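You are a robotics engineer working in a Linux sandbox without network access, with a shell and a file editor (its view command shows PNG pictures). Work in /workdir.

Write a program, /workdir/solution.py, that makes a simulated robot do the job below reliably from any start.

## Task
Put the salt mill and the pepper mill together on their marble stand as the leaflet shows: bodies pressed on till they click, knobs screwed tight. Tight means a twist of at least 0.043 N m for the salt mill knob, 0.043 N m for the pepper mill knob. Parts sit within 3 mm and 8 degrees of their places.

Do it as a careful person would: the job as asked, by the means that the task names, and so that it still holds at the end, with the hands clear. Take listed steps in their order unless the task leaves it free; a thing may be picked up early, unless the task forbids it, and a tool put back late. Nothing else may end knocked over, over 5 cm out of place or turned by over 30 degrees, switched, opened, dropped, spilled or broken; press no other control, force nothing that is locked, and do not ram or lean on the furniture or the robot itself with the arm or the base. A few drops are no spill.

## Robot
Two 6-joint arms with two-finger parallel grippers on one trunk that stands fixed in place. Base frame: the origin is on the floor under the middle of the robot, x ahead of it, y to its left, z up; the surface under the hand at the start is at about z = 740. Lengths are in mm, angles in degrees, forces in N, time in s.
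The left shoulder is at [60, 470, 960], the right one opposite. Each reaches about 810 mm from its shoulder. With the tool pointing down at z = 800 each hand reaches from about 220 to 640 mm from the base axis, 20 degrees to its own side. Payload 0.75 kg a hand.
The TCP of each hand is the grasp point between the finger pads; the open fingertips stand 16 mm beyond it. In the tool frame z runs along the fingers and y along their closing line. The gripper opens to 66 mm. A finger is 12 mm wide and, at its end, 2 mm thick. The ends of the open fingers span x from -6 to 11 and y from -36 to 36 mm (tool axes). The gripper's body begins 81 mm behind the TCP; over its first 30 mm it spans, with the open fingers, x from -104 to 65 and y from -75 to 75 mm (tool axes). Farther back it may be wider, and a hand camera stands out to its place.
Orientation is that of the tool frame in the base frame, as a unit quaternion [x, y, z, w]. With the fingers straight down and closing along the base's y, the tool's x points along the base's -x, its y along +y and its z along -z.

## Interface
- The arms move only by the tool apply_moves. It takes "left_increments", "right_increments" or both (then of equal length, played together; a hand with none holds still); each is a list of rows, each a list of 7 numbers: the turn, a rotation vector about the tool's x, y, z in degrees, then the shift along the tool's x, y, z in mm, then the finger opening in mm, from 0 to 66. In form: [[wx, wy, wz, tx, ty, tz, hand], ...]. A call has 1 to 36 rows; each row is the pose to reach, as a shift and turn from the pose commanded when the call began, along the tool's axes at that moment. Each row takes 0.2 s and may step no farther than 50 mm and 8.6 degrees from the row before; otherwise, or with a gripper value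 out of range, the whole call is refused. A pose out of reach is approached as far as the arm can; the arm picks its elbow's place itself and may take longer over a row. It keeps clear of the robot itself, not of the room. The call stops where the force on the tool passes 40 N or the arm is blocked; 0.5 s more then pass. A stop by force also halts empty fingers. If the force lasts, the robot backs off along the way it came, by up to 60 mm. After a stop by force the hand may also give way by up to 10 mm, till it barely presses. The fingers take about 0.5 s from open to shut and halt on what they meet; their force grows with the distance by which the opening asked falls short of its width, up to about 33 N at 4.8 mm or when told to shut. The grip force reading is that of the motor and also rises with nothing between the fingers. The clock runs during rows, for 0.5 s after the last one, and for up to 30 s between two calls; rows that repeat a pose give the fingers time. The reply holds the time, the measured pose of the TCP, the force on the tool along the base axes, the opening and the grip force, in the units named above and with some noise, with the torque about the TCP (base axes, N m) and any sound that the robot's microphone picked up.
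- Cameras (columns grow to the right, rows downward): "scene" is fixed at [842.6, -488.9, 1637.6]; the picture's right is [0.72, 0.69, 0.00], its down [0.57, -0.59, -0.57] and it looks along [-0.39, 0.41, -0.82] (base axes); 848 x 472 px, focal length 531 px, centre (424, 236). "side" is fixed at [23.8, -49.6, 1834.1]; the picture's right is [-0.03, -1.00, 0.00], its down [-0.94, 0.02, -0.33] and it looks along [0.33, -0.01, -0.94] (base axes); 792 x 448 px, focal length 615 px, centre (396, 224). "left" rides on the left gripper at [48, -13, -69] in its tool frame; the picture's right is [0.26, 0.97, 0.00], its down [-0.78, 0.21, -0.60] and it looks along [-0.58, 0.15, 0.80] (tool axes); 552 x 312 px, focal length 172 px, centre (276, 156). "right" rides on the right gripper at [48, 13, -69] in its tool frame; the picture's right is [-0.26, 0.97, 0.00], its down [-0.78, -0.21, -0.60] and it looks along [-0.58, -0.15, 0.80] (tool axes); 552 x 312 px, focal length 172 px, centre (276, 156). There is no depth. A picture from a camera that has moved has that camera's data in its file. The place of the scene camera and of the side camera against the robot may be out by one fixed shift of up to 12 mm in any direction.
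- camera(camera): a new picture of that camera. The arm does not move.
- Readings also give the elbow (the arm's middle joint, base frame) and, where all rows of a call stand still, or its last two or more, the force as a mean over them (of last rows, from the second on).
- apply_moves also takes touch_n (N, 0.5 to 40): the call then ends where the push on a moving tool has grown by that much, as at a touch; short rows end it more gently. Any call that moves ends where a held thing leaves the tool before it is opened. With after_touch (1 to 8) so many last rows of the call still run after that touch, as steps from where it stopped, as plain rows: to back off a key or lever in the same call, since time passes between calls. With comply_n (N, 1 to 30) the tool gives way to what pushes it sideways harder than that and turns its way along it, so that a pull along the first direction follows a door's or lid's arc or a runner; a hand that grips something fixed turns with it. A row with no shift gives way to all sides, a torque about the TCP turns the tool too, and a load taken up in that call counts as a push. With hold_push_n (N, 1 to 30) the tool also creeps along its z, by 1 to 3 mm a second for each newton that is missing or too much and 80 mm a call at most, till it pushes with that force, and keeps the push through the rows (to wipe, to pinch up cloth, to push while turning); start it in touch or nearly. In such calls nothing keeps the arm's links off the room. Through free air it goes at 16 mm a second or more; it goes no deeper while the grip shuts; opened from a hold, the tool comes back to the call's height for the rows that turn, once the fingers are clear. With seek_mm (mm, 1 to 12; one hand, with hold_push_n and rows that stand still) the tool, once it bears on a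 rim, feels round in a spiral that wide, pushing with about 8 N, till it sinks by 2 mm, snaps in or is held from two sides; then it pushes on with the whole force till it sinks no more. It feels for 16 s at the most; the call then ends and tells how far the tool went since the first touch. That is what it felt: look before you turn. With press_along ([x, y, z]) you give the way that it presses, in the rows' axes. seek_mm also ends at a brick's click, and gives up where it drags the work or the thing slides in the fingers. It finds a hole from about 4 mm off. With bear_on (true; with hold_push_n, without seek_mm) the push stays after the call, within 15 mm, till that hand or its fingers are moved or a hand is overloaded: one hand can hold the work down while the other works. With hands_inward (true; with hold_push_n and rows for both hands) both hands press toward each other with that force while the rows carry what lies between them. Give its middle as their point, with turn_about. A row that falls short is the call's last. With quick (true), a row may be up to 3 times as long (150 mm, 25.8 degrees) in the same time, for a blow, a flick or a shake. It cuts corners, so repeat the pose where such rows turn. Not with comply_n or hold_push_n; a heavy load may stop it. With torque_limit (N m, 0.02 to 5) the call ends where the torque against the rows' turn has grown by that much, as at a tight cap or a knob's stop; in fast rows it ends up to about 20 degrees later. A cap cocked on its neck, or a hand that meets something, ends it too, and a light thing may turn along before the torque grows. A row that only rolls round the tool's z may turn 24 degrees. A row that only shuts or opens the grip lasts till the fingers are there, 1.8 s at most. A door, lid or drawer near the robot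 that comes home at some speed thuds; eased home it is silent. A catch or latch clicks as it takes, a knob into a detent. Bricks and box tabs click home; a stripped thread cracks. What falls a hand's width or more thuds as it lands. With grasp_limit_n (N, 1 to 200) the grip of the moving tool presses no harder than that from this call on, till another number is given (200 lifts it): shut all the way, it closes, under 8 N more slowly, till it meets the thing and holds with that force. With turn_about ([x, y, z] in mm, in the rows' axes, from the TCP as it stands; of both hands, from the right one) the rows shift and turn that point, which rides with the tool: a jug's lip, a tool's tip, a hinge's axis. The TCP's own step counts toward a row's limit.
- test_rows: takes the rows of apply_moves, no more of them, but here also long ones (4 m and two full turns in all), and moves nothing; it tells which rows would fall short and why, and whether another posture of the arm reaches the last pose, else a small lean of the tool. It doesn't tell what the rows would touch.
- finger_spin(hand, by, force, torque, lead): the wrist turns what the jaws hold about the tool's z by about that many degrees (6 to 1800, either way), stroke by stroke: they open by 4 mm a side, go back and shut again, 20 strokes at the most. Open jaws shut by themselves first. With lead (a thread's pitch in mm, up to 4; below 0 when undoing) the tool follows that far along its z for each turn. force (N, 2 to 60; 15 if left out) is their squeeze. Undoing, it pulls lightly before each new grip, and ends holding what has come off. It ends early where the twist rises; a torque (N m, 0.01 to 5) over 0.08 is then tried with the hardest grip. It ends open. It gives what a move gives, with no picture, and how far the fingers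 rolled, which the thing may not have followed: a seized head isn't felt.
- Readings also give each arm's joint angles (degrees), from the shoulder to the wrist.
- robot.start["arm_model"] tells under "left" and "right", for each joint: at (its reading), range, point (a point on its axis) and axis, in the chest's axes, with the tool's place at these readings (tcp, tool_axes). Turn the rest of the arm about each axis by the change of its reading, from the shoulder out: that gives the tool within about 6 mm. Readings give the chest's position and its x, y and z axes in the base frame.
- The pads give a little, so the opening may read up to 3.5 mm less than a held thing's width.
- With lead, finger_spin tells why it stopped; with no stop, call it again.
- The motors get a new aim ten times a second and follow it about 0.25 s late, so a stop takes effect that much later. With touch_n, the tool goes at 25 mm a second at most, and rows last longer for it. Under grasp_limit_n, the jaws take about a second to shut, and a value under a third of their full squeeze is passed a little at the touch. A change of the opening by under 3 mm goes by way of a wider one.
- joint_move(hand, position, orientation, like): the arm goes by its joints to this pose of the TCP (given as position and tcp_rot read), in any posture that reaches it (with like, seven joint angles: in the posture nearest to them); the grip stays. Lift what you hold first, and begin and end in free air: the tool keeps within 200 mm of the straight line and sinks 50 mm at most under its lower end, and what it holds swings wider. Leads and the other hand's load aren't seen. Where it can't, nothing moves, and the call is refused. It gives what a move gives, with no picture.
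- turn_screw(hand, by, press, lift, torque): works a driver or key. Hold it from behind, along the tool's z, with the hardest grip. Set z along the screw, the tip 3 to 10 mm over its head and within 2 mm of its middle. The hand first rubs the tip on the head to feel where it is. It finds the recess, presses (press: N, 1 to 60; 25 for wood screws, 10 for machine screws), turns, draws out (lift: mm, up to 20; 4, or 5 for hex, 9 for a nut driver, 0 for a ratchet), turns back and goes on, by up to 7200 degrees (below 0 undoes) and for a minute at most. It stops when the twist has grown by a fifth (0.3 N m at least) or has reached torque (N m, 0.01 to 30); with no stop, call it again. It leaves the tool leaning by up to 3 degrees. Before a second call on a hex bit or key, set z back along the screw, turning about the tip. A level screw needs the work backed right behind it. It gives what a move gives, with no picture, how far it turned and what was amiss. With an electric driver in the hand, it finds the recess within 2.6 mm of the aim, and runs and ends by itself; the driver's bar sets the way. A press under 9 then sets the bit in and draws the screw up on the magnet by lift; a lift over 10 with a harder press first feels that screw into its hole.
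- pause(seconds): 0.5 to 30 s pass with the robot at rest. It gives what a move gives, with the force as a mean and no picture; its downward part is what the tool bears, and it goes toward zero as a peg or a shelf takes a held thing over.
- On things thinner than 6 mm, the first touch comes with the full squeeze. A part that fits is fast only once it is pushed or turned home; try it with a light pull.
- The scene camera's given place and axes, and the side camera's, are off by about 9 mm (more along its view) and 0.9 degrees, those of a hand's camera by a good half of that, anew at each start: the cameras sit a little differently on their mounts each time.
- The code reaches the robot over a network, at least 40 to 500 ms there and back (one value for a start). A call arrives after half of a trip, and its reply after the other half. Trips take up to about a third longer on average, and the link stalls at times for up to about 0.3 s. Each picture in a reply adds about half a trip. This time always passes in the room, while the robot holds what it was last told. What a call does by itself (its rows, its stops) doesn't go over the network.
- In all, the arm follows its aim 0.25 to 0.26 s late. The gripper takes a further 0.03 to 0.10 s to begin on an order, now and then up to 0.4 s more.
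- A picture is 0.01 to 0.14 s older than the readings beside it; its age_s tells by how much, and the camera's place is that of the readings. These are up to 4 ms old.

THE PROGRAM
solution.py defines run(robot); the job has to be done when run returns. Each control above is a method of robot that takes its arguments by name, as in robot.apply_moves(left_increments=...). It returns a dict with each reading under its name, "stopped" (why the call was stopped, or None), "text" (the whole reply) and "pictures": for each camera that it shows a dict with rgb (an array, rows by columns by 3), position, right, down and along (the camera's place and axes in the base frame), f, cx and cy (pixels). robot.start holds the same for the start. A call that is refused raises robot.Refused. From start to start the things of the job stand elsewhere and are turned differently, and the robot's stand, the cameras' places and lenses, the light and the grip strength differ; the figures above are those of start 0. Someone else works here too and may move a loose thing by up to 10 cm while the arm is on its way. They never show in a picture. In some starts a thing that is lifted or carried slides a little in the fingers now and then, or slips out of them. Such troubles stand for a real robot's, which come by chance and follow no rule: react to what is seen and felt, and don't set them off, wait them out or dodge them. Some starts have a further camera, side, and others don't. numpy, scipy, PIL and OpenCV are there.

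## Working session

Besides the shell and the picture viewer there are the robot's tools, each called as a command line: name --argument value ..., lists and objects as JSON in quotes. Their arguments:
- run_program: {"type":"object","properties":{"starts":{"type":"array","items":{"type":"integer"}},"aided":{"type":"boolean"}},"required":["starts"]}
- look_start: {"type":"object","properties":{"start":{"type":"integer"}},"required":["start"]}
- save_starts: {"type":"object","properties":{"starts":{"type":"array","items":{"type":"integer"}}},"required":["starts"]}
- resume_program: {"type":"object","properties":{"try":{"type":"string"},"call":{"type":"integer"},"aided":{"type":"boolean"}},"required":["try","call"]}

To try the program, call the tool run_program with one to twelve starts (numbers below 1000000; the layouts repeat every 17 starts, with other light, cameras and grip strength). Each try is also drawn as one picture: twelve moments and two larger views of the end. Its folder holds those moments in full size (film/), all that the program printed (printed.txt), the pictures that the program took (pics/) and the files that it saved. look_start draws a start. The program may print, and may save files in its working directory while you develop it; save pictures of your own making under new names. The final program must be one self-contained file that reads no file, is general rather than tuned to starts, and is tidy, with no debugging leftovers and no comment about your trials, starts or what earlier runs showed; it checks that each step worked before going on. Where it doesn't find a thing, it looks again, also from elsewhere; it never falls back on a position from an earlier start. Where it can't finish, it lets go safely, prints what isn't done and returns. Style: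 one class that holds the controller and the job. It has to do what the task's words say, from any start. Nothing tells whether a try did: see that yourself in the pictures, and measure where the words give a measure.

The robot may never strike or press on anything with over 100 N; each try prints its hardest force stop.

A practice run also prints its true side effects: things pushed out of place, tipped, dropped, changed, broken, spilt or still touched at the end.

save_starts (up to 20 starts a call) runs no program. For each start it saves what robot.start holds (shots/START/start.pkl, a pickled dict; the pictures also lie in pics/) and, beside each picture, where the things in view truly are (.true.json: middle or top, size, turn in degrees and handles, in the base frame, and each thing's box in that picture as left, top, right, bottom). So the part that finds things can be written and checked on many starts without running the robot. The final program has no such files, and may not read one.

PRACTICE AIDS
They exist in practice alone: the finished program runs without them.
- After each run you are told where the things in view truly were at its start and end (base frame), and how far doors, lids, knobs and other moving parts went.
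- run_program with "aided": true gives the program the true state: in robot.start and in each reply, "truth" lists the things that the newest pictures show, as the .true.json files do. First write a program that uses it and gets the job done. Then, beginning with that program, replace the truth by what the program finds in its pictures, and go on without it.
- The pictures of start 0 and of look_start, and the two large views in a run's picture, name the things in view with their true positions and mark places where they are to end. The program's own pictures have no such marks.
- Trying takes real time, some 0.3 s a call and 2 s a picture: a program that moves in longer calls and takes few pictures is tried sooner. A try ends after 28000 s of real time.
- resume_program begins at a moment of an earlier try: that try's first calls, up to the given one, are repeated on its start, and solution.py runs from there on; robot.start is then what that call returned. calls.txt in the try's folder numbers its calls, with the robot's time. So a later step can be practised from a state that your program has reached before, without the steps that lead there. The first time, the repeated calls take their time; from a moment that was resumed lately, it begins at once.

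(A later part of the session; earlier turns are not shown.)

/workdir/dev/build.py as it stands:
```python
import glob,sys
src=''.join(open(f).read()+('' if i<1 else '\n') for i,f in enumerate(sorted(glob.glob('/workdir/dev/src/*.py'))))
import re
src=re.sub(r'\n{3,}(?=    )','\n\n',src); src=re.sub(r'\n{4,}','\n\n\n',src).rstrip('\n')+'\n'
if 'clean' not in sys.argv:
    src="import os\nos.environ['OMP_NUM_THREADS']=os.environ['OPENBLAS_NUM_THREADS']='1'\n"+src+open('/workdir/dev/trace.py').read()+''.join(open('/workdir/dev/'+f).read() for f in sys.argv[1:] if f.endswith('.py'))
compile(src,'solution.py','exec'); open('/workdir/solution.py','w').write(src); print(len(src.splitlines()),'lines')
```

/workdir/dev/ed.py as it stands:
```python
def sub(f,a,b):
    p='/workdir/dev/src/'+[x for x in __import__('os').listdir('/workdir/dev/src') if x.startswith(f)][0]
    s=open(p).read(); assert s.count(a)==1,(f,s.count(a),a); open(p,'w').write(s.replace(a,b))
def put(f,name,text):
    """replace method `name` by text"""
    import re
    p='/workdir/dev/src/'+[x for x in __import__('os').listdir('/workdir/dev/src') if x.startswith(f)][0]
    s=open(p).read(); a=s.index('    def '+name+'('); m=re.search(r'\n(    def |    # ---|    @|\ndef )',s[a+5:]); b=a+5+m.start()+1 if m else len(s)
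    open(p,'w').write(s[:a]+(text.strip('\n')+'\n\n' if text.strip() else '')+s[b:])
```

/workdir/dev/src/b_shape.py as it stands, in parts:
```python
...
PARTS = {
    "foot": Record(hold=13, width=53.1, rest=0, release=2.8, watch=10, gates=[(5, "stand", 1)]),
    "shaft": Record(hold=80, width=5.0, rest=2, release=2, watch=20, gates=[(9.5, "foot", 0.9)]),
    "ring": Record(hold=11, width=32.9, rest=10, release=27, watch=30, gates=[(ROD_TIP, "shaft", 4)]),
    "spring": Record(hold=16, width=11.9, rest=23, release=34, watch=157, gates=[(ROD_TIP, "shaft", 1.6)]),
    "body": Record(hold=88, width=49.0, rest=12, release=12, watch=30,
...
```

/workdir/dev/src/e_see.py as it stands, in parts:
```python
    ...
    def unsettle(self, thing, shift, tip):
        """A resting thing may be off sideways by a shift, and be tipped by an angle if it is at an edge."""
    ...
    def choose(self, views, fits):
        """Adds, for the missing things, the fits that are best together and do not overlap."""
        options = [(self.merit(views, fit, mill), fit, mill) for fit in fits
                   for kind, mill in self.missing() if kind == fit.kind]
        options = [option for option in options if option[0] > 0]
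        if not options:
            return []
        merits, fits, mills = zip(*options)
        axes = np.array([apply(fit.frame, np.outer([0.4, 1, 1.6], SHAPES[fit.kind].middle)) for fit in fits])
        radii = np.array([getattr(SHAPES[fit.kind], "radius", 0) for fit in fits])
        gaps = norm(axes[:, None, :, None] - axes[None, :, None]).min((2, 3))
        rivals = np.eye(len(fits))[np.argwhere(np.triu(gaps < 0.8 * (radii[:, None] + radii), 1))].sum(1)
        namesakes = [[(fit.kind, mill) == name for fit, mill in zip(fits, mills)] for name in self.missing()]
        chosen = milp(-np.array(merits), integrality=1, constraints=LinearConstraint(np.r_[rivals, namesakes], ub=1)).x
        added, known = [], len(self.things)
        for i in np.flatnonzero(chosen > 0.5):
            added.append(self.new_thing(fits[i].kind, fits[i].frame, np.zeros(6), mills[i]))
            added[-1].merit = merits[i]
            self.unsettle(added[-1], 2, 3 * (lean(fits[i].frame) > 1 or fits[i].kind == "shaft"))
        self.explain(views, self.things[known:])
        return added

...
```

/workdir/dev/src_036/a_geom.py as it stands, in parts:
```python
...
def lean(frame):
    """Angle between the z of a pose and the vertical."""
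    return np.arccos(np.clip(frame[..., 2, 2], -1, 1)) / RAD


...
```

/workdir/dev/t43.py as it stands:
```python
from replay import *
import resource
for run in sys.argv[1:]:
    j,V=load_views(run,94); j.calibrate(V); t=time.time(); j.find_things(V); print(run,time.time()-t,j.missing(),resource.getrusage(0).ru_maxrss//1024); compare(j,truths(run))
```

```bash
cd /workdir/dev; kill 22971; cat > x7.py <<'EOF'
from ed import *
sub('e_','''            self.unsettle(added[-1], 2, 3 * (lean(fits[i].frame) > 1 or fits[i].kind == "shaft"))
''','''            upset = fits[i].kind in PARTS and lean(fits[i].frame) > 1
            self.unsettle(added[-1], 2, 3 * (upset or fits[i].kind == "shaft"))
''')
EOF
python x7.py; python build.py; export OMP_NUM_THREADS=1 OPENBLAS_NUM_THREADS=1; python t43.py 036_start10
```

```text
2305 lines
036_start10 32.94285583496094 [] 368
s shaft [534. 228. 831.] [-2.2  5.4 -0.1] lean 0/0 m0.35
p shaft [ 540. -306.  832.] [3.7 6.7 0.6] lean 0/0 m0.19
p foot [ 343. -101.  749.] [1.5 4.5 0.1] lean 0/0 m0.35
s foot [343.   3. 749.] [0.5 4.2 0.2] lean 0/0 m0.34
p top [ 313. -441.  757.] [4.7 4.3 0.1] lean 0/0 m0.48
s top [346. 343. 769.] [-2.8  2.9  0.2] lean 2/0 m0.21
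p bush [587.  29. 747.] [-0.5  6.8 -0.6] lean 0/0 m0.27
s bush [585. 356. 749.] [-3.8  6.4 -1.1] lean 11/11 m0.20
p body [ 453. -216.  802.] [2.7 5.8 0.1] lean 0/0 m0.47
s body [506. 396. 790.] [-3.7  5.  -0.3] lean 0/0 m0.41
p knob [ 587. -462.  750.] ? m0.30
s knob [440. 314. 761.] [-2.8  4.6 -0.7] lean 0/0 m0.30
s ring [401. 109. 761.] [-0.4  4.6  0. ] lean 0/0 m0.47
p ring [ 599. -371.  757.] [ 3.1  7.5 -0.4] lean 90/90 m0.35
s spring [281. 175. 751.] [-1.6  1.7  0. ] lean 0/0 m0.25
p spring [ 299. -327.  751.] [4.5 4.7 0. ] lean 0/0 m0.09
```

run_program --starts '[1,2,3,4,5,8,9,10,11,12,14]' --aided true

```text
start 1: the simulator could not run this start; take another

start 2: the program ran to its end; ended at 4279 s after 2377 calls; force stops 0; side effects: none; picture: runs/037_start2/film.png
truly, at the start (base frame, mm): marble mill stand middle [331.0, -54.0, 751.0], turned -89.0 degrees; salt mill foot middle [531.0, 69.0, 756.0], turned -118.0 degrees; salt mill shaft middle [536.0, 223.0, 831.0], turned -90.0 degrees; salt burr ring middle [317.0, 240.0, 749.0], turned 39.0 degrees; mill spring middle [504.0, 239.0, 763.0], turned -179.0 degrees; mill bush middle [377.0, 372.0, 750.0], turned 9.0 degrees; salt mill top middle [621.0, 242.0, 757.0], turned -9.0 degrees; pepper mill foot middle [565.0, -27.0, 749.0], turned -167.0 degrees; pepper mill shaft middle [536.0, -313.0, 831.0], turned -90.0 degrees; pepper burr ring middle [553.0, -140.0, 749.0], turned -62.0 degrees; mill spring middle [583.0, -357.0, 746.0], turned -13.0 degrees; mill bush middle [603.0, -323.0, 748.0], turned 8.0 degrees; pepper mill top middle [355.0, -469.0, 763.0], turned -42.0 degrees; salt mill body middle [418.0, 211.0, 802.0], turned 77.0 degrees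; salt mill knob middle [305.0, 176.0, 750.0], turned -22.0 degrees; pepper mill body middle [472.0, -399.0, 802.0], turned 73.0 degrees
truly, at the end (base frame, mm): marble mill stand middle [333.0, -51.0, 751.0], turned -89.0 degrees; salt mill foot middle [338.0, 1.0, 767.0], turned -25.0 degrees; salt mill shaft middle [338.0, 0.0, 837.0], turned -158.0 degrees; salt burr ring middle [338.0, 1.0, 777.0], turned 44.0 degrees; mill spring middle [338.0, 0.0, 792.0], turned -91.0 degrees; mill bush middle [338.0, 0.0, 871.0], turned -130.0 degrees; salt mill top middle [338.0, 0.0, 888.0], turned -59.0 degrees; pepper mill foot middle [340.0, -103.0, 767.0], turned -55.0 degrees; pepper mill shaft middle [339.0, -103.0, 837.0], turned 161.0 degrees; pepper burr ring middle [339.0, -103.0, 777.0], turned -41.0 degrees; mill bush middle [339.0, -104.0, 871.0], turned 76.0 degrees; pepper mill top middle [339.0, -103.0, 888.0], turned 169.0 degrees; salt mill body middle [338.0, 1.0, 820.0], turned -69.0 degrees; salt mill knob middle [338.0, 0.0, 915.0], turned 88.0 degrees; pepper mill body middle [340.0, -103.0, 820.0], turned 16.0 degrees; pepper mill knob middle [339.0, -103.0, 915.0], turned -94.0 degrees
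pepper knob's tightening: the pepper knob has not gone down.
pepper knob's tightening: the pepper knob has not gone down.
pepper knob's tightening: the pepper knob has not gone down.
pepper knob's tightening: the pepper knob has not gone down.
pepper knob's tightening: the pepper knob has not gone down.
pepper knob's tightening: the pepper knob has not gone down.
Not done: pepper knob's tightening.

start 3: the simulator could not run this start; take another

start 4: the program ran to its end; ended at 3064 s after 1796 calls; force stops 0; side effects: none; picture: runs/037_start4/film.png
truly, at the start (base frame, mm): marble mill stand middle [506.0, 54.0, 751.0], turned -100.0 degrees; salt mill foot middle [439.0, 487.0, 749.0], turned -93.0 degrees; salt mill shaft middle [536.0, 323.0, 831.0], turned -90.0 degrees; salt burr ring middle [607.0, 437.0, 749.0], turned 161.0 degrees; mill spring middle [306.0, 239.0, 751.0], turned -53.0 degrees; mill bush middle [317.0, 20.0, 748.0], turned -34.0 degrees; salt mill top middle [312.0, 368.0, 763.0], turned -116.0 degrees; pepper mill foot middle [465.0, -379.0, 749.0], turned -109.0 degrees; pepper mill shaft middle [536.0, -213.0, 831.0], turned -90.0 degrees; pepper burr ring middle [361.0, -84.0, 761.0], turned -73.0 degrees; mill spring middle [305.0, -127.0, 751.0], turned -167.0 degrees; mill bush middle [347.0, 105.0, 748.0], turned 120.0 degrees; pepper mill top middle [369.0, -394.0, 757.0], turned 13.0 degrees; salt mill body middle [469.0, 318.0, 802.0], turned 38.0 degrees; salt mill knob middle [590.0, 207.0, 750.0], turned -71.0 degrees; pepper mill body middle [627.0, -212.0, 790.0], turned -159.0 degrees
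truly, at the end (base frame, mm): marble mill stand middle [506.0, 54.0, 751.0], turned -100.0 degrees; salt mill foot middle [520.0, 104.0, 767.0], turned -111.0 degrees; salt mill shaft middle [520.0, 104.0, 837.0], turned 177.0 degrees; salt burr ring middle [520.0, 104.0, 777.0], turned -53.0 degrees; mill spring middle [520.0, 104.0, 792.0], turned -176.0 degrees; mill bush middle [502.0, 3.0, 871.0], turned 40.0 degrees; salt mill top middle [520.0, 104.0, 888.0], turned 2.0 degrees; pepper mill foot middle [502.0, 2.0, 767.0], turned 39.0 degrees; pepper mill shaft middle [502.0, 3.0, 837.0], turned -93.0 degrees; pepper burr ring middle [502.0, 3.0, 777.0], turned 154.0 degrees; mill spring middle [502.0, 3.0, 792.0], turned 12.0 degrees; mill bush middle [520.0, 104.0, 871.0], turned 8.0 degrees; pepper mill top middle [502.0, 3.0, 888.0], turned -174.0 degrees; salt mill body middle [520.0, 104.0, 820.0], turned 30.0 degrees; salt mill knob middle [520.0, 104.0, 915.0], turned -171.0 degrees; pepper mill body middle [502.0, 2.0, 820.0], turned -166.0 degrees
pepper shaft: the shaft is not where it was.
Both mills are together, their knobs tight.

start 5: the simulator could not run this start; take another

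start 8: the program ran to its end; ended at 5464 s after 3470 calls; force stops 1, the hardest at 40 N; side effects: none; picture: runs/037_start8/film.png
truly, at the start (base frame, mm): marble mill stand middle [504.0, 104.0, 751.0], turned -90.0 degrees; salt mill foot middle [412.0, 550.0, 749.0], turned -149.0 degrees; salt mill shaft middle [532.0, 375.0, 831.0], turned -92.0 degrees; salt burr ring middle [528.0, 248.0, 761.0], turned 61.0 degrees; mill spring middle [490.0, 347.0, 763.0], turned 26.0 degrees; mill bush middle [313.0, 223.0, 748.0], turned 158.0 degrees; salt mill top middle [345.0, 428.0, 769.0], turned 8.0 degrees; pepper mill foot middle [337.0, -332.0, 749.0], turned -174.0 degrees; pepper mill shaft middle [536.0, -163.0, 831.0], turned -90.0 degrees; pepper burr ring middle [403.0, 41.0, 749.0], turned 179.0 degrees; mill spring middle [594.0, -142.0, 751.0], turned -141.0 degrees; mill bush middle [414.0, -337.0, 748.0], turned -14.0 degrees; pepper mill top middle [572.0, -74.0, 769.0], turned 129.0 degrees; salt mill body middle [493.0, 458.0, 802.0], turned -121.0 degrees; salt mill knob middle [287.0, 139.0, 750.0], turned -3.0 degrees; pepper mill body middle [548.0, -295.0, 802.0], turned 25.0 degrees
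truly, at the end (base frame, mm): marble mill stand middle [504.0, 104.0, 751.0], turned -90.0 degrees; salt mill foot middle [510.0, 157.0, 767.0], turned 72.0 degrees; salt mill shaft middle [515.0, 291.0, 759.0], turned -10.0 degrees; salt burr ring middle [510.0, 156.0, 777.0], turned -125.0 degrees; mill spring middle [510.0, 157.0, 792.0], turned -58.0 degrees; mill bush middle [510.0, 157.0, 871.0], turned 59.0 degrees; salt mill top middle [510.0, 157.0, 888.0], turned -138.0 degrees; pepper mill foot middle [511.0, 52.0, 767.0], turned 26.0 degrees; pepper mill shaft middle [510.0, 156.0, 837.0], turned -57.0 degrees; pepper burr ring middle [403.0, 41.0, 749.0], turned 179.0 degrees; mill spring middle [594.0, -142.0, 751.0], turned -141.0 degrees; mill bush middle [414.0, -337.0, 748.0], turned -14.0 degrees; pepper mill top middle [307.0, -6.0, 757.0], turned -140.0 degrees; salt mill body middle [510.0, 157.0, 820.0], turned 73.0 degrees; salt mill knob middle [270.0, 123.0, 751.0], turned -89.0 degrees; pepper mill body middle [548.0, -295.0, 802.0], turned 25.0 degrees
Looking round: stopped (right hand): the force on the tool passed its limit at 40 N (the readings are from after the stop); the commanded pose is now the measured one.
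salt foot: the body is not where it was.
salt foot: the foot slipped out of the fingers.
salt shaft: the shaft is not where it was.
pepper shaft: the shaft is not where it was.
pepper shaft: the shaft is not to be found.
pepper shaft: the shaft is not where it was.
pepper shaft: the shaft is not to be found.
pepper shaft: the shaft is not to be found.
pepper shaft: the shaft is not to be found.
salt knob: the knob slipped out of the fingers.
salt knob: stopped (left hand): the held thing left the tool; the commanded pose is now the measured one.
salt knob: the knob is not where it was.
salt knob: the knob is not where it was.
salt knob: the knob is not where it was.
Not done: pepper shaft, pepper ring, pepper spring, pepper body, pepper bush, pepper top, pepper knob, pepper knob's tightening.

start 9: the simulator could not run this start; take another

start 10: the program ran to its end; ended at 2545 s after 1830 calls; force stops 0; side effects: none; picture: runs/037_start10/film.png
truly, at the start (base frame, mm): marble mill stand middle [477.0, -42.0, 751.0], turned -99.0 degrees; salt mill foot middle [343.0, -1.0, 749.0], turned -108.0 degrees; salt mill shaft middle [536.0, 223.0, 831.0], turned -90.0 degrees; salt burr ring middle [401.0, 104.0, 761.0], turned 117.0 degrees; mill spring middle [283.0, 173.0, 751.0], turned -168.0 degrees; mill bush middle [589.0, 350.0, 750.0], turned -40.0 degrees; salt mill top middle [349.0, 340.0, 769.0], turned -156.0 degrees; pepper mill foot middle [342.0, -106.0, 749.0], turned 56.0 degrees; pepper mill shaft middle [536.0, -313.0, 831.0], turned -90.0 degrees; pepper burr ring middle [596.0, -379.0, 757.0], turned 92.0 degrees; mill spring middle [294.0, -332.0, 751.0], turned -74.0 degrees; mill bush middle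 [588.0, 22.0, 748.0], turned 10.0 degrees; pepper mill top middle [308.0, -445.0, 757.0], turned 111.0 degrees; salt mill body middle [510.0, 391.0, 790.0], turned 24.0 degrees; salt mill knob middle [443.0, 309.0, 762.0], turned -88.0 degrees; pepper mill body middle [450.0, -222.0, 802.0], turned 42.0 degrees
truly, at the end (base frame, mm): marble mill stand middle [477.0, -41.0, 751.0], turned -99.0 degrees; salt mill foot middle [491.0, 10.0, 767.0], turned 3.0 degrees; salt mill shaft middle [491.0, 11.0, 837.0], turned 163.0 degrees; salt burr ring middle [491.0, 11.0, 777.0], turned 65.0 degrees; mill spring middle [491.0, 10.0, 792.0], turned -27.0 degrees; mill bush middle [491.0, 11.0, 871.0], turned -129.0 degrees; salt mill top middle [491.0, 11.0, 888.0], turned 83.0 degrees; pepper mill foot middle [474.0, -93.0, 767.0], turned -166.0 degrees; pepper mill shaft middle [474.0, -93.0, 838.0], turned -58.0 degrees; mill spring middle [474.0, -93.0, 792.0], turned 95.0 degrees; mill bush middle [473.0, -93.0, 871.0], turned 42.0 degrees; pepper mill top middle [474.0, -93.0, 888.0], turned -48.0 degrees; salt mill body middle [491.0, 10.0, 820.0], turned -116.0 degrees; salt mill knob middle [491.0, 11.0, 915.0], turned 100.0 degrees; pepper mill body middle [474.0, -93.0, 820.0], turned 149.0 degrees; pepper mill knob middle [474.0, -93.0, 915.0], turned -103.0 degrees
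pepper top: the top slipped out of the fingers.
Both mills are together, their knobs tight.

start 11: the program ran to its end; ended at 3314 s after 2435 calls; force stops 0; side effects: pepper mill shaft is still touched; picture: runs/037_start11/film.png
truly, at the start (base frame, mm): marble mill stand middle [395.0, 55.0, 751.0], turned -41.0 degrees; salt mill foot middle [309.0, 219.0, 761.0], turned 61.0 degrees; salt mill shaft middle [486.0, 323.0, 831.0], turned -90.0 degrees; salt burr ring middle [286.0, 296.0, 761.0], turned 92.0 degrees; mill spring middle [416.0, 456.0, 763.0], turned -10.0 degrees; mill bush middle [272.0, 428.0, 754.0], turned -55.0 degrees; salt mill top middle [408.0, 299.0, 769.0], turned 102.0 degrees; pepper mill foot middle [428.0, -224.0, 761.0], turned -11.0 degrees; pepper mill shaft middle [486.0, -213.0, 831.0], turned -90.0 degrees; pepper burr ring middle [352.0, -342.0, 761.0], turned 161.0 degrees; mill spring middle [402.0, -366.0, 746.0], turned -15.0 degrees; mill bush middle [502.0, -105.0, 760.0], turned 85.0 degrees; pepper mill top middle [284.0, -357.0, 763.0], turned 59.0 degrees; salt mill body middle [580.0, 359.0, 790.0], turned -61.0 degrees; salt mill knob middle [332.0, 406.0, 762.0], turned -57.0 degrees; pepper mill body middle [578.0, -276.0, 790.0], turned -170.0 degrees
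truly, at the end (base frame, mm): marble mill stand middle [395.0, 55.0, 751.0], turned -41.0 degrees; salt mill foot middle [360.0, 94.0, 767.0], turned 47.0 degrees; salt mill shaft middle [360.0, 95.0, 837.0], turned -109.0 degrees; salt burr ring middle [360.0, 94.0, 777.0], turned 78.0 degrees; mill bush middle [406.0, -158.0, 760.0], turned 50.0 degrees; salt mill top middle [408.0, 299.0, 769.0], turned 102.0 degrees; pepper mill foot middle [282.0, -107.0, 767.0], turned -97.0 degrees; pepper mill shaft middle [222.0, -107.0, 806.0], turned 1.0 degrees; pepper burr ring middle [273.0, -107.0, 772.0], turned -95.0 degrees; mill spring middle [259.0, -107.0, 781.0], turned -106.0 degrees; mill bush middle [503.0, -105.0, 760.0], turned 84.0 degrees; pepper mill top middle [282.0, -358.0, 763.0], turned 60.0 degrees; salt mill body middle [360.0, 94.0, 820.0], turned -102.0 degrees; salt mill knob middle [332.0, 406.0, 762.0], turned -57.0 degrees; pepper mill body middle [235.0, -107.0, 791.0], turned -90.0 degrees; pepper mill knob middle [528.0, 106.0, 750.0], turned 164.0 degrees
pepper foot: the ring is not where it was.
pepper spring: the spring is not where it was.
pepper spring: the spring is not where it was.
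pepper spring: the spring is not where it was.
pepper body: the pepper body does not click.
pepper body: it found no way there; nothing moved.
Setting down: the body is not where it was.
pepper body: the body is not to be found.
pepper body: the body is not to be found.
pepper body: the body is not where it was.
pepper body: the body is not where it was.
salt bush: the salt body does not click.
Setting down: the bush cannot be put down as it is held.
Setting down: the bush cannot be put down as it is held.
Setting down: the bush cannot be put down as it is held.
Setting down: the bush cannot be put down as it is held.
Setting down: the bush cannot be put down as it is held.
Setting down: the bush cannot be put down as it is held.
Setting down: the bush cannot be put down as it is held.
Setting down: the bush cannot be put down as it is held.
Setting down: the bush cannot be put down as it is held.
Setting down: the bush cannot be put down as it is held.
salt bush: the salt body does not click.
Setting down: the bush cannot be put down as it is held.
Setting down: the bush cannot be put down as it is held.
Setting down: the bush cannot be put down as it is held.
Setting down: the bush cannot be put down as it is held.
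Setting down: the bush cannot be put down as it is held.
Setting down: the bush cannot be put down as it is held.
Setting down: the bush cannot be put down as it is held.
Setting down: the bush cannot be put down as it is held.
salt bush: the salt body does not click.
salt bush: the salt body does not click.
salt bush: the salt body does not click.
salt bush: the salt body does not click.
Not done: pepper body, salt bush, pepper bush, salt top, pepper top, salt knob, salt knob's tightening, pepper knob, pepper knob's tightening.

start 12: the program ran to its end; ended at 1863 s after 1633 calls; force stops 0; side effects: none; picture: runs/037_start12/film.png
truly, at the start (base frame, mm): marble mill stand middle [419.0, 0.0, 751.0], turned 168.0 degrees; salt mill foot middle [326.0, 351.0, 761.0], turned -5.0 degrees; salt mill shaft middle [478.0, 220.0, 831.0], turned -91.0 degrees; salt burr ring middle [536.0, 206.0, 749.0], turned 14.0 degrees; mill spring middle [276.0, -68.0, 751.0], turned -69.0 degrees; mill bush middle [316.0, 178.0, 760.0], turned -141.0 degrees; salt mill top middle [417.0, 338.0, 769.0], turned 106.0 degrees; pepper mill foot middle [433.0, -181.0, 761.0], turned 37.0 degrees; pepper mill shaft middle [486.0, -313.0, 831.0], turned -90.0 degrees; pepper burr ring middle [491.0, -379.0, 761.0], turned 51.0 degrees; mill spring middle [482.0, -440.0, 763.0], turned -70.0 degrees; mill bush middle [276.0, -166.0, 750.0], turned 95.0 degrees; pepper mill top middle [315.0, -430.0, 769.0], turned -124.0 degrees; salt mill body middle [606.0, 342.0, 766.0], turned 178.0 degrees; salt mill knob middle [384.0, -111.0, 750.0], turned 94.0 degrees; pepper mill body middle [570.0, -368.0, 790.0], turned -40.0 degrees
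truly, at the end (base frame, mm): marble mill stand middle [429.0, -28.0, 751.0], turned 173.0 degrees; salt mill foot middle [406.0, 161.0, 761.0], turned 65.0 degrees; salt mill shaft middle [478.0, 220.0, 831.0], turned -91.0 degrees; salt burr ring middle [536.0, 206.0, 749.0], turned 14.0 degrees; mill spring middle [276.0, -68.0, 751.0], turned -69.0 degrees; mill bush middle [316.0, 178.0, 760.0], turned -141.0 degrees; salt mill top middle [417.0, 338.0, 769.0], turned 106.0 degrees; pepper mill foot middle [367.0, 5.0, 771.0], turned -66.0 degrees; pepper mill shaft middle [486.0, -313.0, 831.0], turned -90.0 degrees; pepper burr ring middle [491.0, -379.0, 761.0], turned 51.0 degrees; mill spring middle [482.0, -440.0, 763.0], turned -70.0 degrees; mill bush middle [276.0, -166.0, 750.0], turned 95.0 degrees; pepper mill top middle [315.0, -430.0, 769.0], turned -124.0 degrees; salt mill body middle [606.0, 342.0, 766.0], turned 178.0 degrees; salt mill knob middle [384.0, -111.0, 750.0], turned 94.0 degrees; pepper mill body middle [570.0, -368.0, 790.0], turned -40.0 degrees
salt foot: the foot does not sit right.
salt foot: the foot does not go on.
salt foot: the wrist cannot follow a straight line here.
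salt foot: the foot does not sit right.
salt foot: the foot does not go on.
salt foot: the wrist cannot follow a straight line here.
pepper foot: the foot does not sit right.
pepper foot: the foot does not sit right.
pepper foot: the foot does not go on.
pepper foot: the foot does not go on.
pepper foot: the wrist cannot follow a straight line here.
pepper foot: the foot does not sit right.
Not done: salt foot, pepper foot, salt shaft, pepper shaft, salt ring, pepper ring, salt spring, pepper spring, salt body, pepper body, salt bush, pepper bush, salt top, pepper top, salt knob, salt knob's tightening, pepper knob, pepper knob's tightening.

start 14: the simulator could not run this start; take another
```

```bash
cd /workdir; ls runs | tail -30; free -m; wc -l dev/src/*
```

```text
030_start0
031_start0
032_start0
033_start0
034_start0
035_start0
035_start1
036_start1
036_start10
036_start11
036_start12
036_start13
036_start14
036_start2
036_start3
036_start4
036_start5
036_start8
036_start9
037_start1
037_start10
037_start11
037_start12
037_start14
037_start2
037_start3
037_start4
037_start5
037_start8
037_start9
               total        used        free      shared  buff/cache   available
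Mem:            3984         349        3640          13         232        3634
Swap:              0           0           0
   201 dev/src/a_geom.py
   454 dev/src/b_shape.py
   137 dev/src/c_core.py
   123 dev/src/d_move.py
   450 dev/src/e_see.py
   254 dev/src/f_plan.py
   564 dev/src/g_job.py
  2183 total
```

```bash
cd /workdir; for s in 1 3 5 9 14; do echo "== $s"; ls runs/037_start$s | head; tail -3 runs/037_start$s/trace.txt | cut -c1-200; tail -3 runs/037_start$s/printed.txt; done; cat dev/trace.py
```

```text
== 1
pics
printed.txt
solution.py
trace.txt
 436   . r:Sfoo0.28
 436  insert right Sfoot [t684 r771 c129]
 438    . view
Making room: the bush is not where it was.
Making room: the bush is not between the fingers.
Making room: the bush is not between the fingers.
== 3
pics
printed.txt
solution.py
trace.txt
 462  fell_into_place ring pepper [t644 r770 c149]
 462   . plan r t30 o48 c6.9
 462  pick Pring [t644 r774 c151]
== 5
pics
printed.txt
solution.py
trace.txt
 310     . l:Sfoo0.48 l:stan0.38 l:Ssha0.42 r:stan0.38 r:Sfoo0.41 r:Ssha0.41 => [-0.16  0.12] h2.9 l0.4 T[524 -9 837]/0 T[524 -9 767]/0
 315 fit shaft pepper [t525 r670 c78]
 315  fell_into_place shaft pepper [t525 r670 c78]
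== 9
pics
printed.txt
solution.py
trace.txt
 166   lose Sring 
 166   lose Sspring 
 166   lose Pspring 
== 14
pics
printed.txt
solution.py
trace.txt
 336    . plan r t-0 o32 c1.6
 336    . plan l t-25 o32 c0.8
 336   pick Pknob 
Looking round: stopped (right hand): the force on the tool passed its limit at 40 N (the readings are from after the stop); the commanded pose is now the measured one.
Looking round: stopped (right hand): the force on the tool passed its limit at 40 N (the readings are from after the stop); the commanded pose is now the measured one.
Making room: the top is not where it was.


# ======== development hooks ========
import pickle, time, traceback, os, sys
cv2.setNumThreads(1)
np.set_printoptions(precision=2, suppress=True, linewidth=200)
class Tap:
    def __init__(s, robot):
        s.r=robot; s.start=robot.start; s.Refused=robot.Refused; s.truth=robot.start.get('truth'); s.n=0; s.t=0; s.pics=0
        s.log=[('start',{},s.strip(robot.start))]
    def strip(s,r):
        d={k:v for k,v in r.items() if k not in('pictures','text')}
        d['pictures']={c:{k:v for k,v in p.items() if k!='rgb'} for c,p in r['pictures'].items()}
        return d
    def __getattr__(s,name):
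        def f(**kw):
            try: r=getattr(s.r,name)(**kw)
            except s.Refused as e: say('REFUSED',name,str(e)[:150]); raise
            s.n+=1; s.t=r.get('time_s',s.t); s.log.append((name,kw,s.strip(r)))
            if 'truth' in r: s.truth=r['truth']
            if r.get('heard'): say('HEARD',r['heard'])
            if r.get('stopped'): say('STOPPED',r['stopped'])
            return r
        return f
LOG=open('trace.txt','w',buffering=1); DEPTH=[0]; TAP=[None]; TRACKS=[]; PEND=[]; T0=time.time()
def flush():
    if PEND: LOG.write('%4d %s. %s\n'%(TAP[0].n,' '*DEPTH[0],' '.join(PEND))); PEND.clear()
def say(*a):
    flush(); LOG.write('%4d %s%s\n'%(TAP[0].n,' '*DEPTH[0],' '.join(('%.2f'%x if isinstance(x,float) else str(x)) for x in a)))
def nm(x):
    if isinstance(x,Record): return getattr(x,'side',None) or ((getattr(x,'mill',None) or '')[:1].upper()+x.kind if hasattr(x,'kind') else '')
    if isinstance(x,(str,int,float)): return x if not isinstance(x,float) else round(x,1)
    return ''
def hook(name,after=None,quiet=False):
    f=getattr(MillJob,name)
    def g(s,*a,**k):
        if not quiet: say(name,*[nm(x) for x in a if nm(x)!=''],'[t%.0f r%.0f c%.0f]'%(TAP[0].t,time.time()-T0,time.process_time()) if DEPTH[0]<2 else '')
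        DEPTH[0]+=1
        try:
            r=f(s,*a,**k)
            if after: after(s,r,*a)
            return r
        except RuntimeError as e:
            if not getattr(e,'said',0): say('!!',str(e)); e.said=1
            raise
        finally: flush(); DEPTH[0]-=1
    setattr(MillJob,name,g)
def true_of(s,t):
    m=apply(s.frame(t),t.form.middle); c=[x for x in TAP[0].truth or [] if t.kind in x['name']]
    if not c: return ''
    n=min(c,key=lambda x:norm(np.array(x['centre'])-m))
    return 'T%s/%d'%(str(np.array(n['centre']).astype(int)).replace('  ',' '),n['tilt']) if norm(np.array(n['centre'])-m)<60 else ''
def a_track(s,r,view,node,*a):
    if r is not None and node.kind not in('board','tool') and DEPTH[0]<9 and not getattr(s,'hush',0): PEND.append('%s%s%.2f'%(view.arm.side[0]+':',nm(node)[:4],r))
    if hasattr(node,'form'): TRACKS.append((getattr(view,'n',-1),view.arm.side,node.kind,s.relation(node,view.arm.camera)[0],r))
def _track(f):
    def g(s,view,node,*a,**k):
        r=f(s,view,node,*a,**k); a_track(s,r,view,node); return r
    return g
MillJob.track=_track(MillJob.track)
def _pic(f):
    def g(s,arm):
        v=f(s,arm); v.n=TAP[0].n; return v
    return g
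MillJob.picture=_pic(MillJob.picture)
def _hush(f):
    def g(s,*a):
        s.hush=1
        try: r=f(s,*a)
        finally: s.hush=0
        if r: say('found',*['%s%.2f%s'%(nm(t)[:4],t.merit,'/%.0f'%lean(s.frame(t)) if lean(s.frame(t))>3 else '') for t in r],'missing',s.missing())
        return r
    return g
MillJob.find_things=_hush(MillJob.find_things); MillJob.calibrate=_hush(MillJob.calibrate)
def a_watch(s,r,arms,part,*a):
    g=getattr(s,'guide','stand')
    try: b,h=s.offset(part,g)
    except RuntimeError: return
    PEND.append('=> %s h%.1f l%.1f %s %s'%(b,h,lean(s.frame(part)),true_of(s,part),true_of(s,s.thing(g,part.mill)) if g!='stand' else ''))
def _steer(f):
    def g(s,arm,part,guide,height,*a,**k):
        s.guide=guide; r=f(s,arm,part,guide,height,*a,**k); b,h=s.offset(part,guide)
        PEND.append('>%.1f:%.1f(%.1f,F%.0f)'%(height,h,norm(b),arm.force[2])); return r
    return g
MillJob.steer=_steer(MillJob.steer)
def a_plan(s,r,*a):
    if np.isfinite(r.cost): PEND.append('plan %s t%.0f o%.0f c%.1f'%(r.arm.side[0],np.degrees(np.arccos(-r.hold[2,2]))*(1 if r.hold[2,0]<=0 else -1),r.opening,r.cost))
    else: PEND.append('noplan')
for n in 'fell_into_place lower take_stock search identify close_looks fit make_room relay pick set_down insert thread twist_home press inspect tighten lose'.split(): hook(n)
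hook('watch',a_watch,True); hook('plan_transfer',a_plan,True)
hook('pinch',lambda s,r,arm,*a:PEND.append('w%.1f'%arm.width),True)
hook('plan_view',lambda s,r,*a:PEND.append('view' if r is not None else 'NOVIEW'),True)
hook('plan_screwing',lambda s,r,*a:PEND.append('hold %s %s stroke %d c%.0f'%(r.still.kind,r.still.arm.side,7.5*(len(r.stroke)-1),r.cost)),True)
hook('stroke',lambda s,r,plan,top,knob,g:PEND.append('TW %.2f turns %.1f gap %.1f'%(r,knob.turns,apply(invert(s.frame(top)),s.frame(knob)[:3,3])[2]-top.form.height)),True)
hook('get_bearings',lambda s,r,view,part:PEND.append('=> %s %s l%.0f %s'%(nm(part),apply(s.frame(part),part.form.middle).round(1),lean(s.frame(part)),true_of(s,part))),True)
import fcntl,random
def gate(name):
    f=getattr(MillJob,name)
    def g(s,*a):
        h=None
        while h is None and TAP[0] is not None:
            for i in range(GATES):
                c=open('/tmp/gate%d'%i,'w')
                try: fcntl.flock(c,fcntl.LOCK_EX|fcntl.LOCK_NB); h=c; break
                except OSError: c.close()
            else: time.sleep(3)
        try: return f(s,*a)
        finally:
            import gc,ctypes; gc.collect(); ctypes.CDLL('libc.so.6').malloc_trim(0)
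            if h: h.close()
    setattr(MillJob,name,g)
GATES=5; gate('take_stock'); gate('search')
hook('recapture',lambda s,r,*a:PEND.append('RECAP%.2f'%r),True)
def run(robot):
    TAP[0]=robot=Tap(robot); job=MillJob(robot)
    try: job.run()
    except Exception: say(traceback.format_exc()); print(traceback.format_exc()[-600:])
    finally:
        import resource; say('END t%.0f r%.0f c%.0f m%d'%(robot.t,time.time()-T0,time.process_time(),resource.getrusage(0).ru_maxrss//1024))
        pickle.dump(robot.log,open('log.pkl','wb')); pickle.dump(TRACKS,open('tracks.pkl','wb'))
```

```bash
cd /workdir; for s in 1 2 3 4 5 8 9 10 11 12 14; do echo "== $s $(stat -c '%y' runs/037_start$s/solution.py | cut -c12-19) $(stat -c '%y' runs/037_start$s/trace.txt | cut -c12-19) pics $(ls runs/037_start$s/pics | wc -l) $(grep -a '\[t' runs/037_start$s/trace.txt | tail -1 | cut -c1-80) | $(tail -1 runs/037_start$s/trace.txt | cut -c1-60)"; done; df -h /workdir /tmp | cat; dmesg 2>/dev/null | tail -5; cat /sys/fs/cgroup/memory.events 2>/dev/null; cat /sys/fs/cgroup/memory.max /sys/fs/cgroup/memory.peak 2>/dev/null
```

```text
== 1 03:35:54 03:48:58 pics 190  436  insert right Sfoot [t684 r771 c129] |  438    . view
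== 2 03:37:44 06:12:46 pics 1262 2362  close_looks Pknob 75 [t4260 r9288 c445] | 2372 END t4279 r9300 c446 m550
== 3 03:35:54 03:48:49 pics 282  462  pick Pring [t644 r774 c151] |  462  pick Pring [t644 r774 c151]
== 4 03:35:54 05:36:03 pics 928 1783  close_looks Pknob 75 [t3046 r7194 c298] | 1793 END t3064 r7208 c299 m421
== 5 03:37:45 03:48:58 pics 196  315  fell_into_place shaft pepper [t525 r670 c78] |  315  fell_into_place shaft pepper [t525 r670 c78]
== 8 03:37:42 05:41:11 pics 1740 3455  close_looks Sknob 75 [t5447 r7397 c829] | 3464 END t5464 r7408 c830 m545
== 9 03:36:58 03:48:45 pics 84   94  identify [t132 r537 c3] |  166   lose Pspring 
== 10 03:36:57 05:15:55 pics 1008 1818  close_looks Pknob 75 [t2529 r5923 c331] | 1828 END t2545 r5936 c331 m494
== 11 03:35:54 05:29:53 pics 1278 2419 set_down right [t3296 r6807 c529] | 2431 END t3314 r6839 c530 m464
== 12 03:36:58 04:44:38 pics 1424 1586  insert right Pfoot [t1807 r3970 c303] | 1630 END t1863 r4059 c310 m457
== 14 03:36:51 03:48:44 pics 164  336  relay Pknob [t510 r702 c53] |  336   pick Pknob 
Filesystem      Size  Used Avail Use% Mounted on
/dev/vda        252G  4.1G   78G   5% /
/dev/vda        252G  4.1G   78G   5% /
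```

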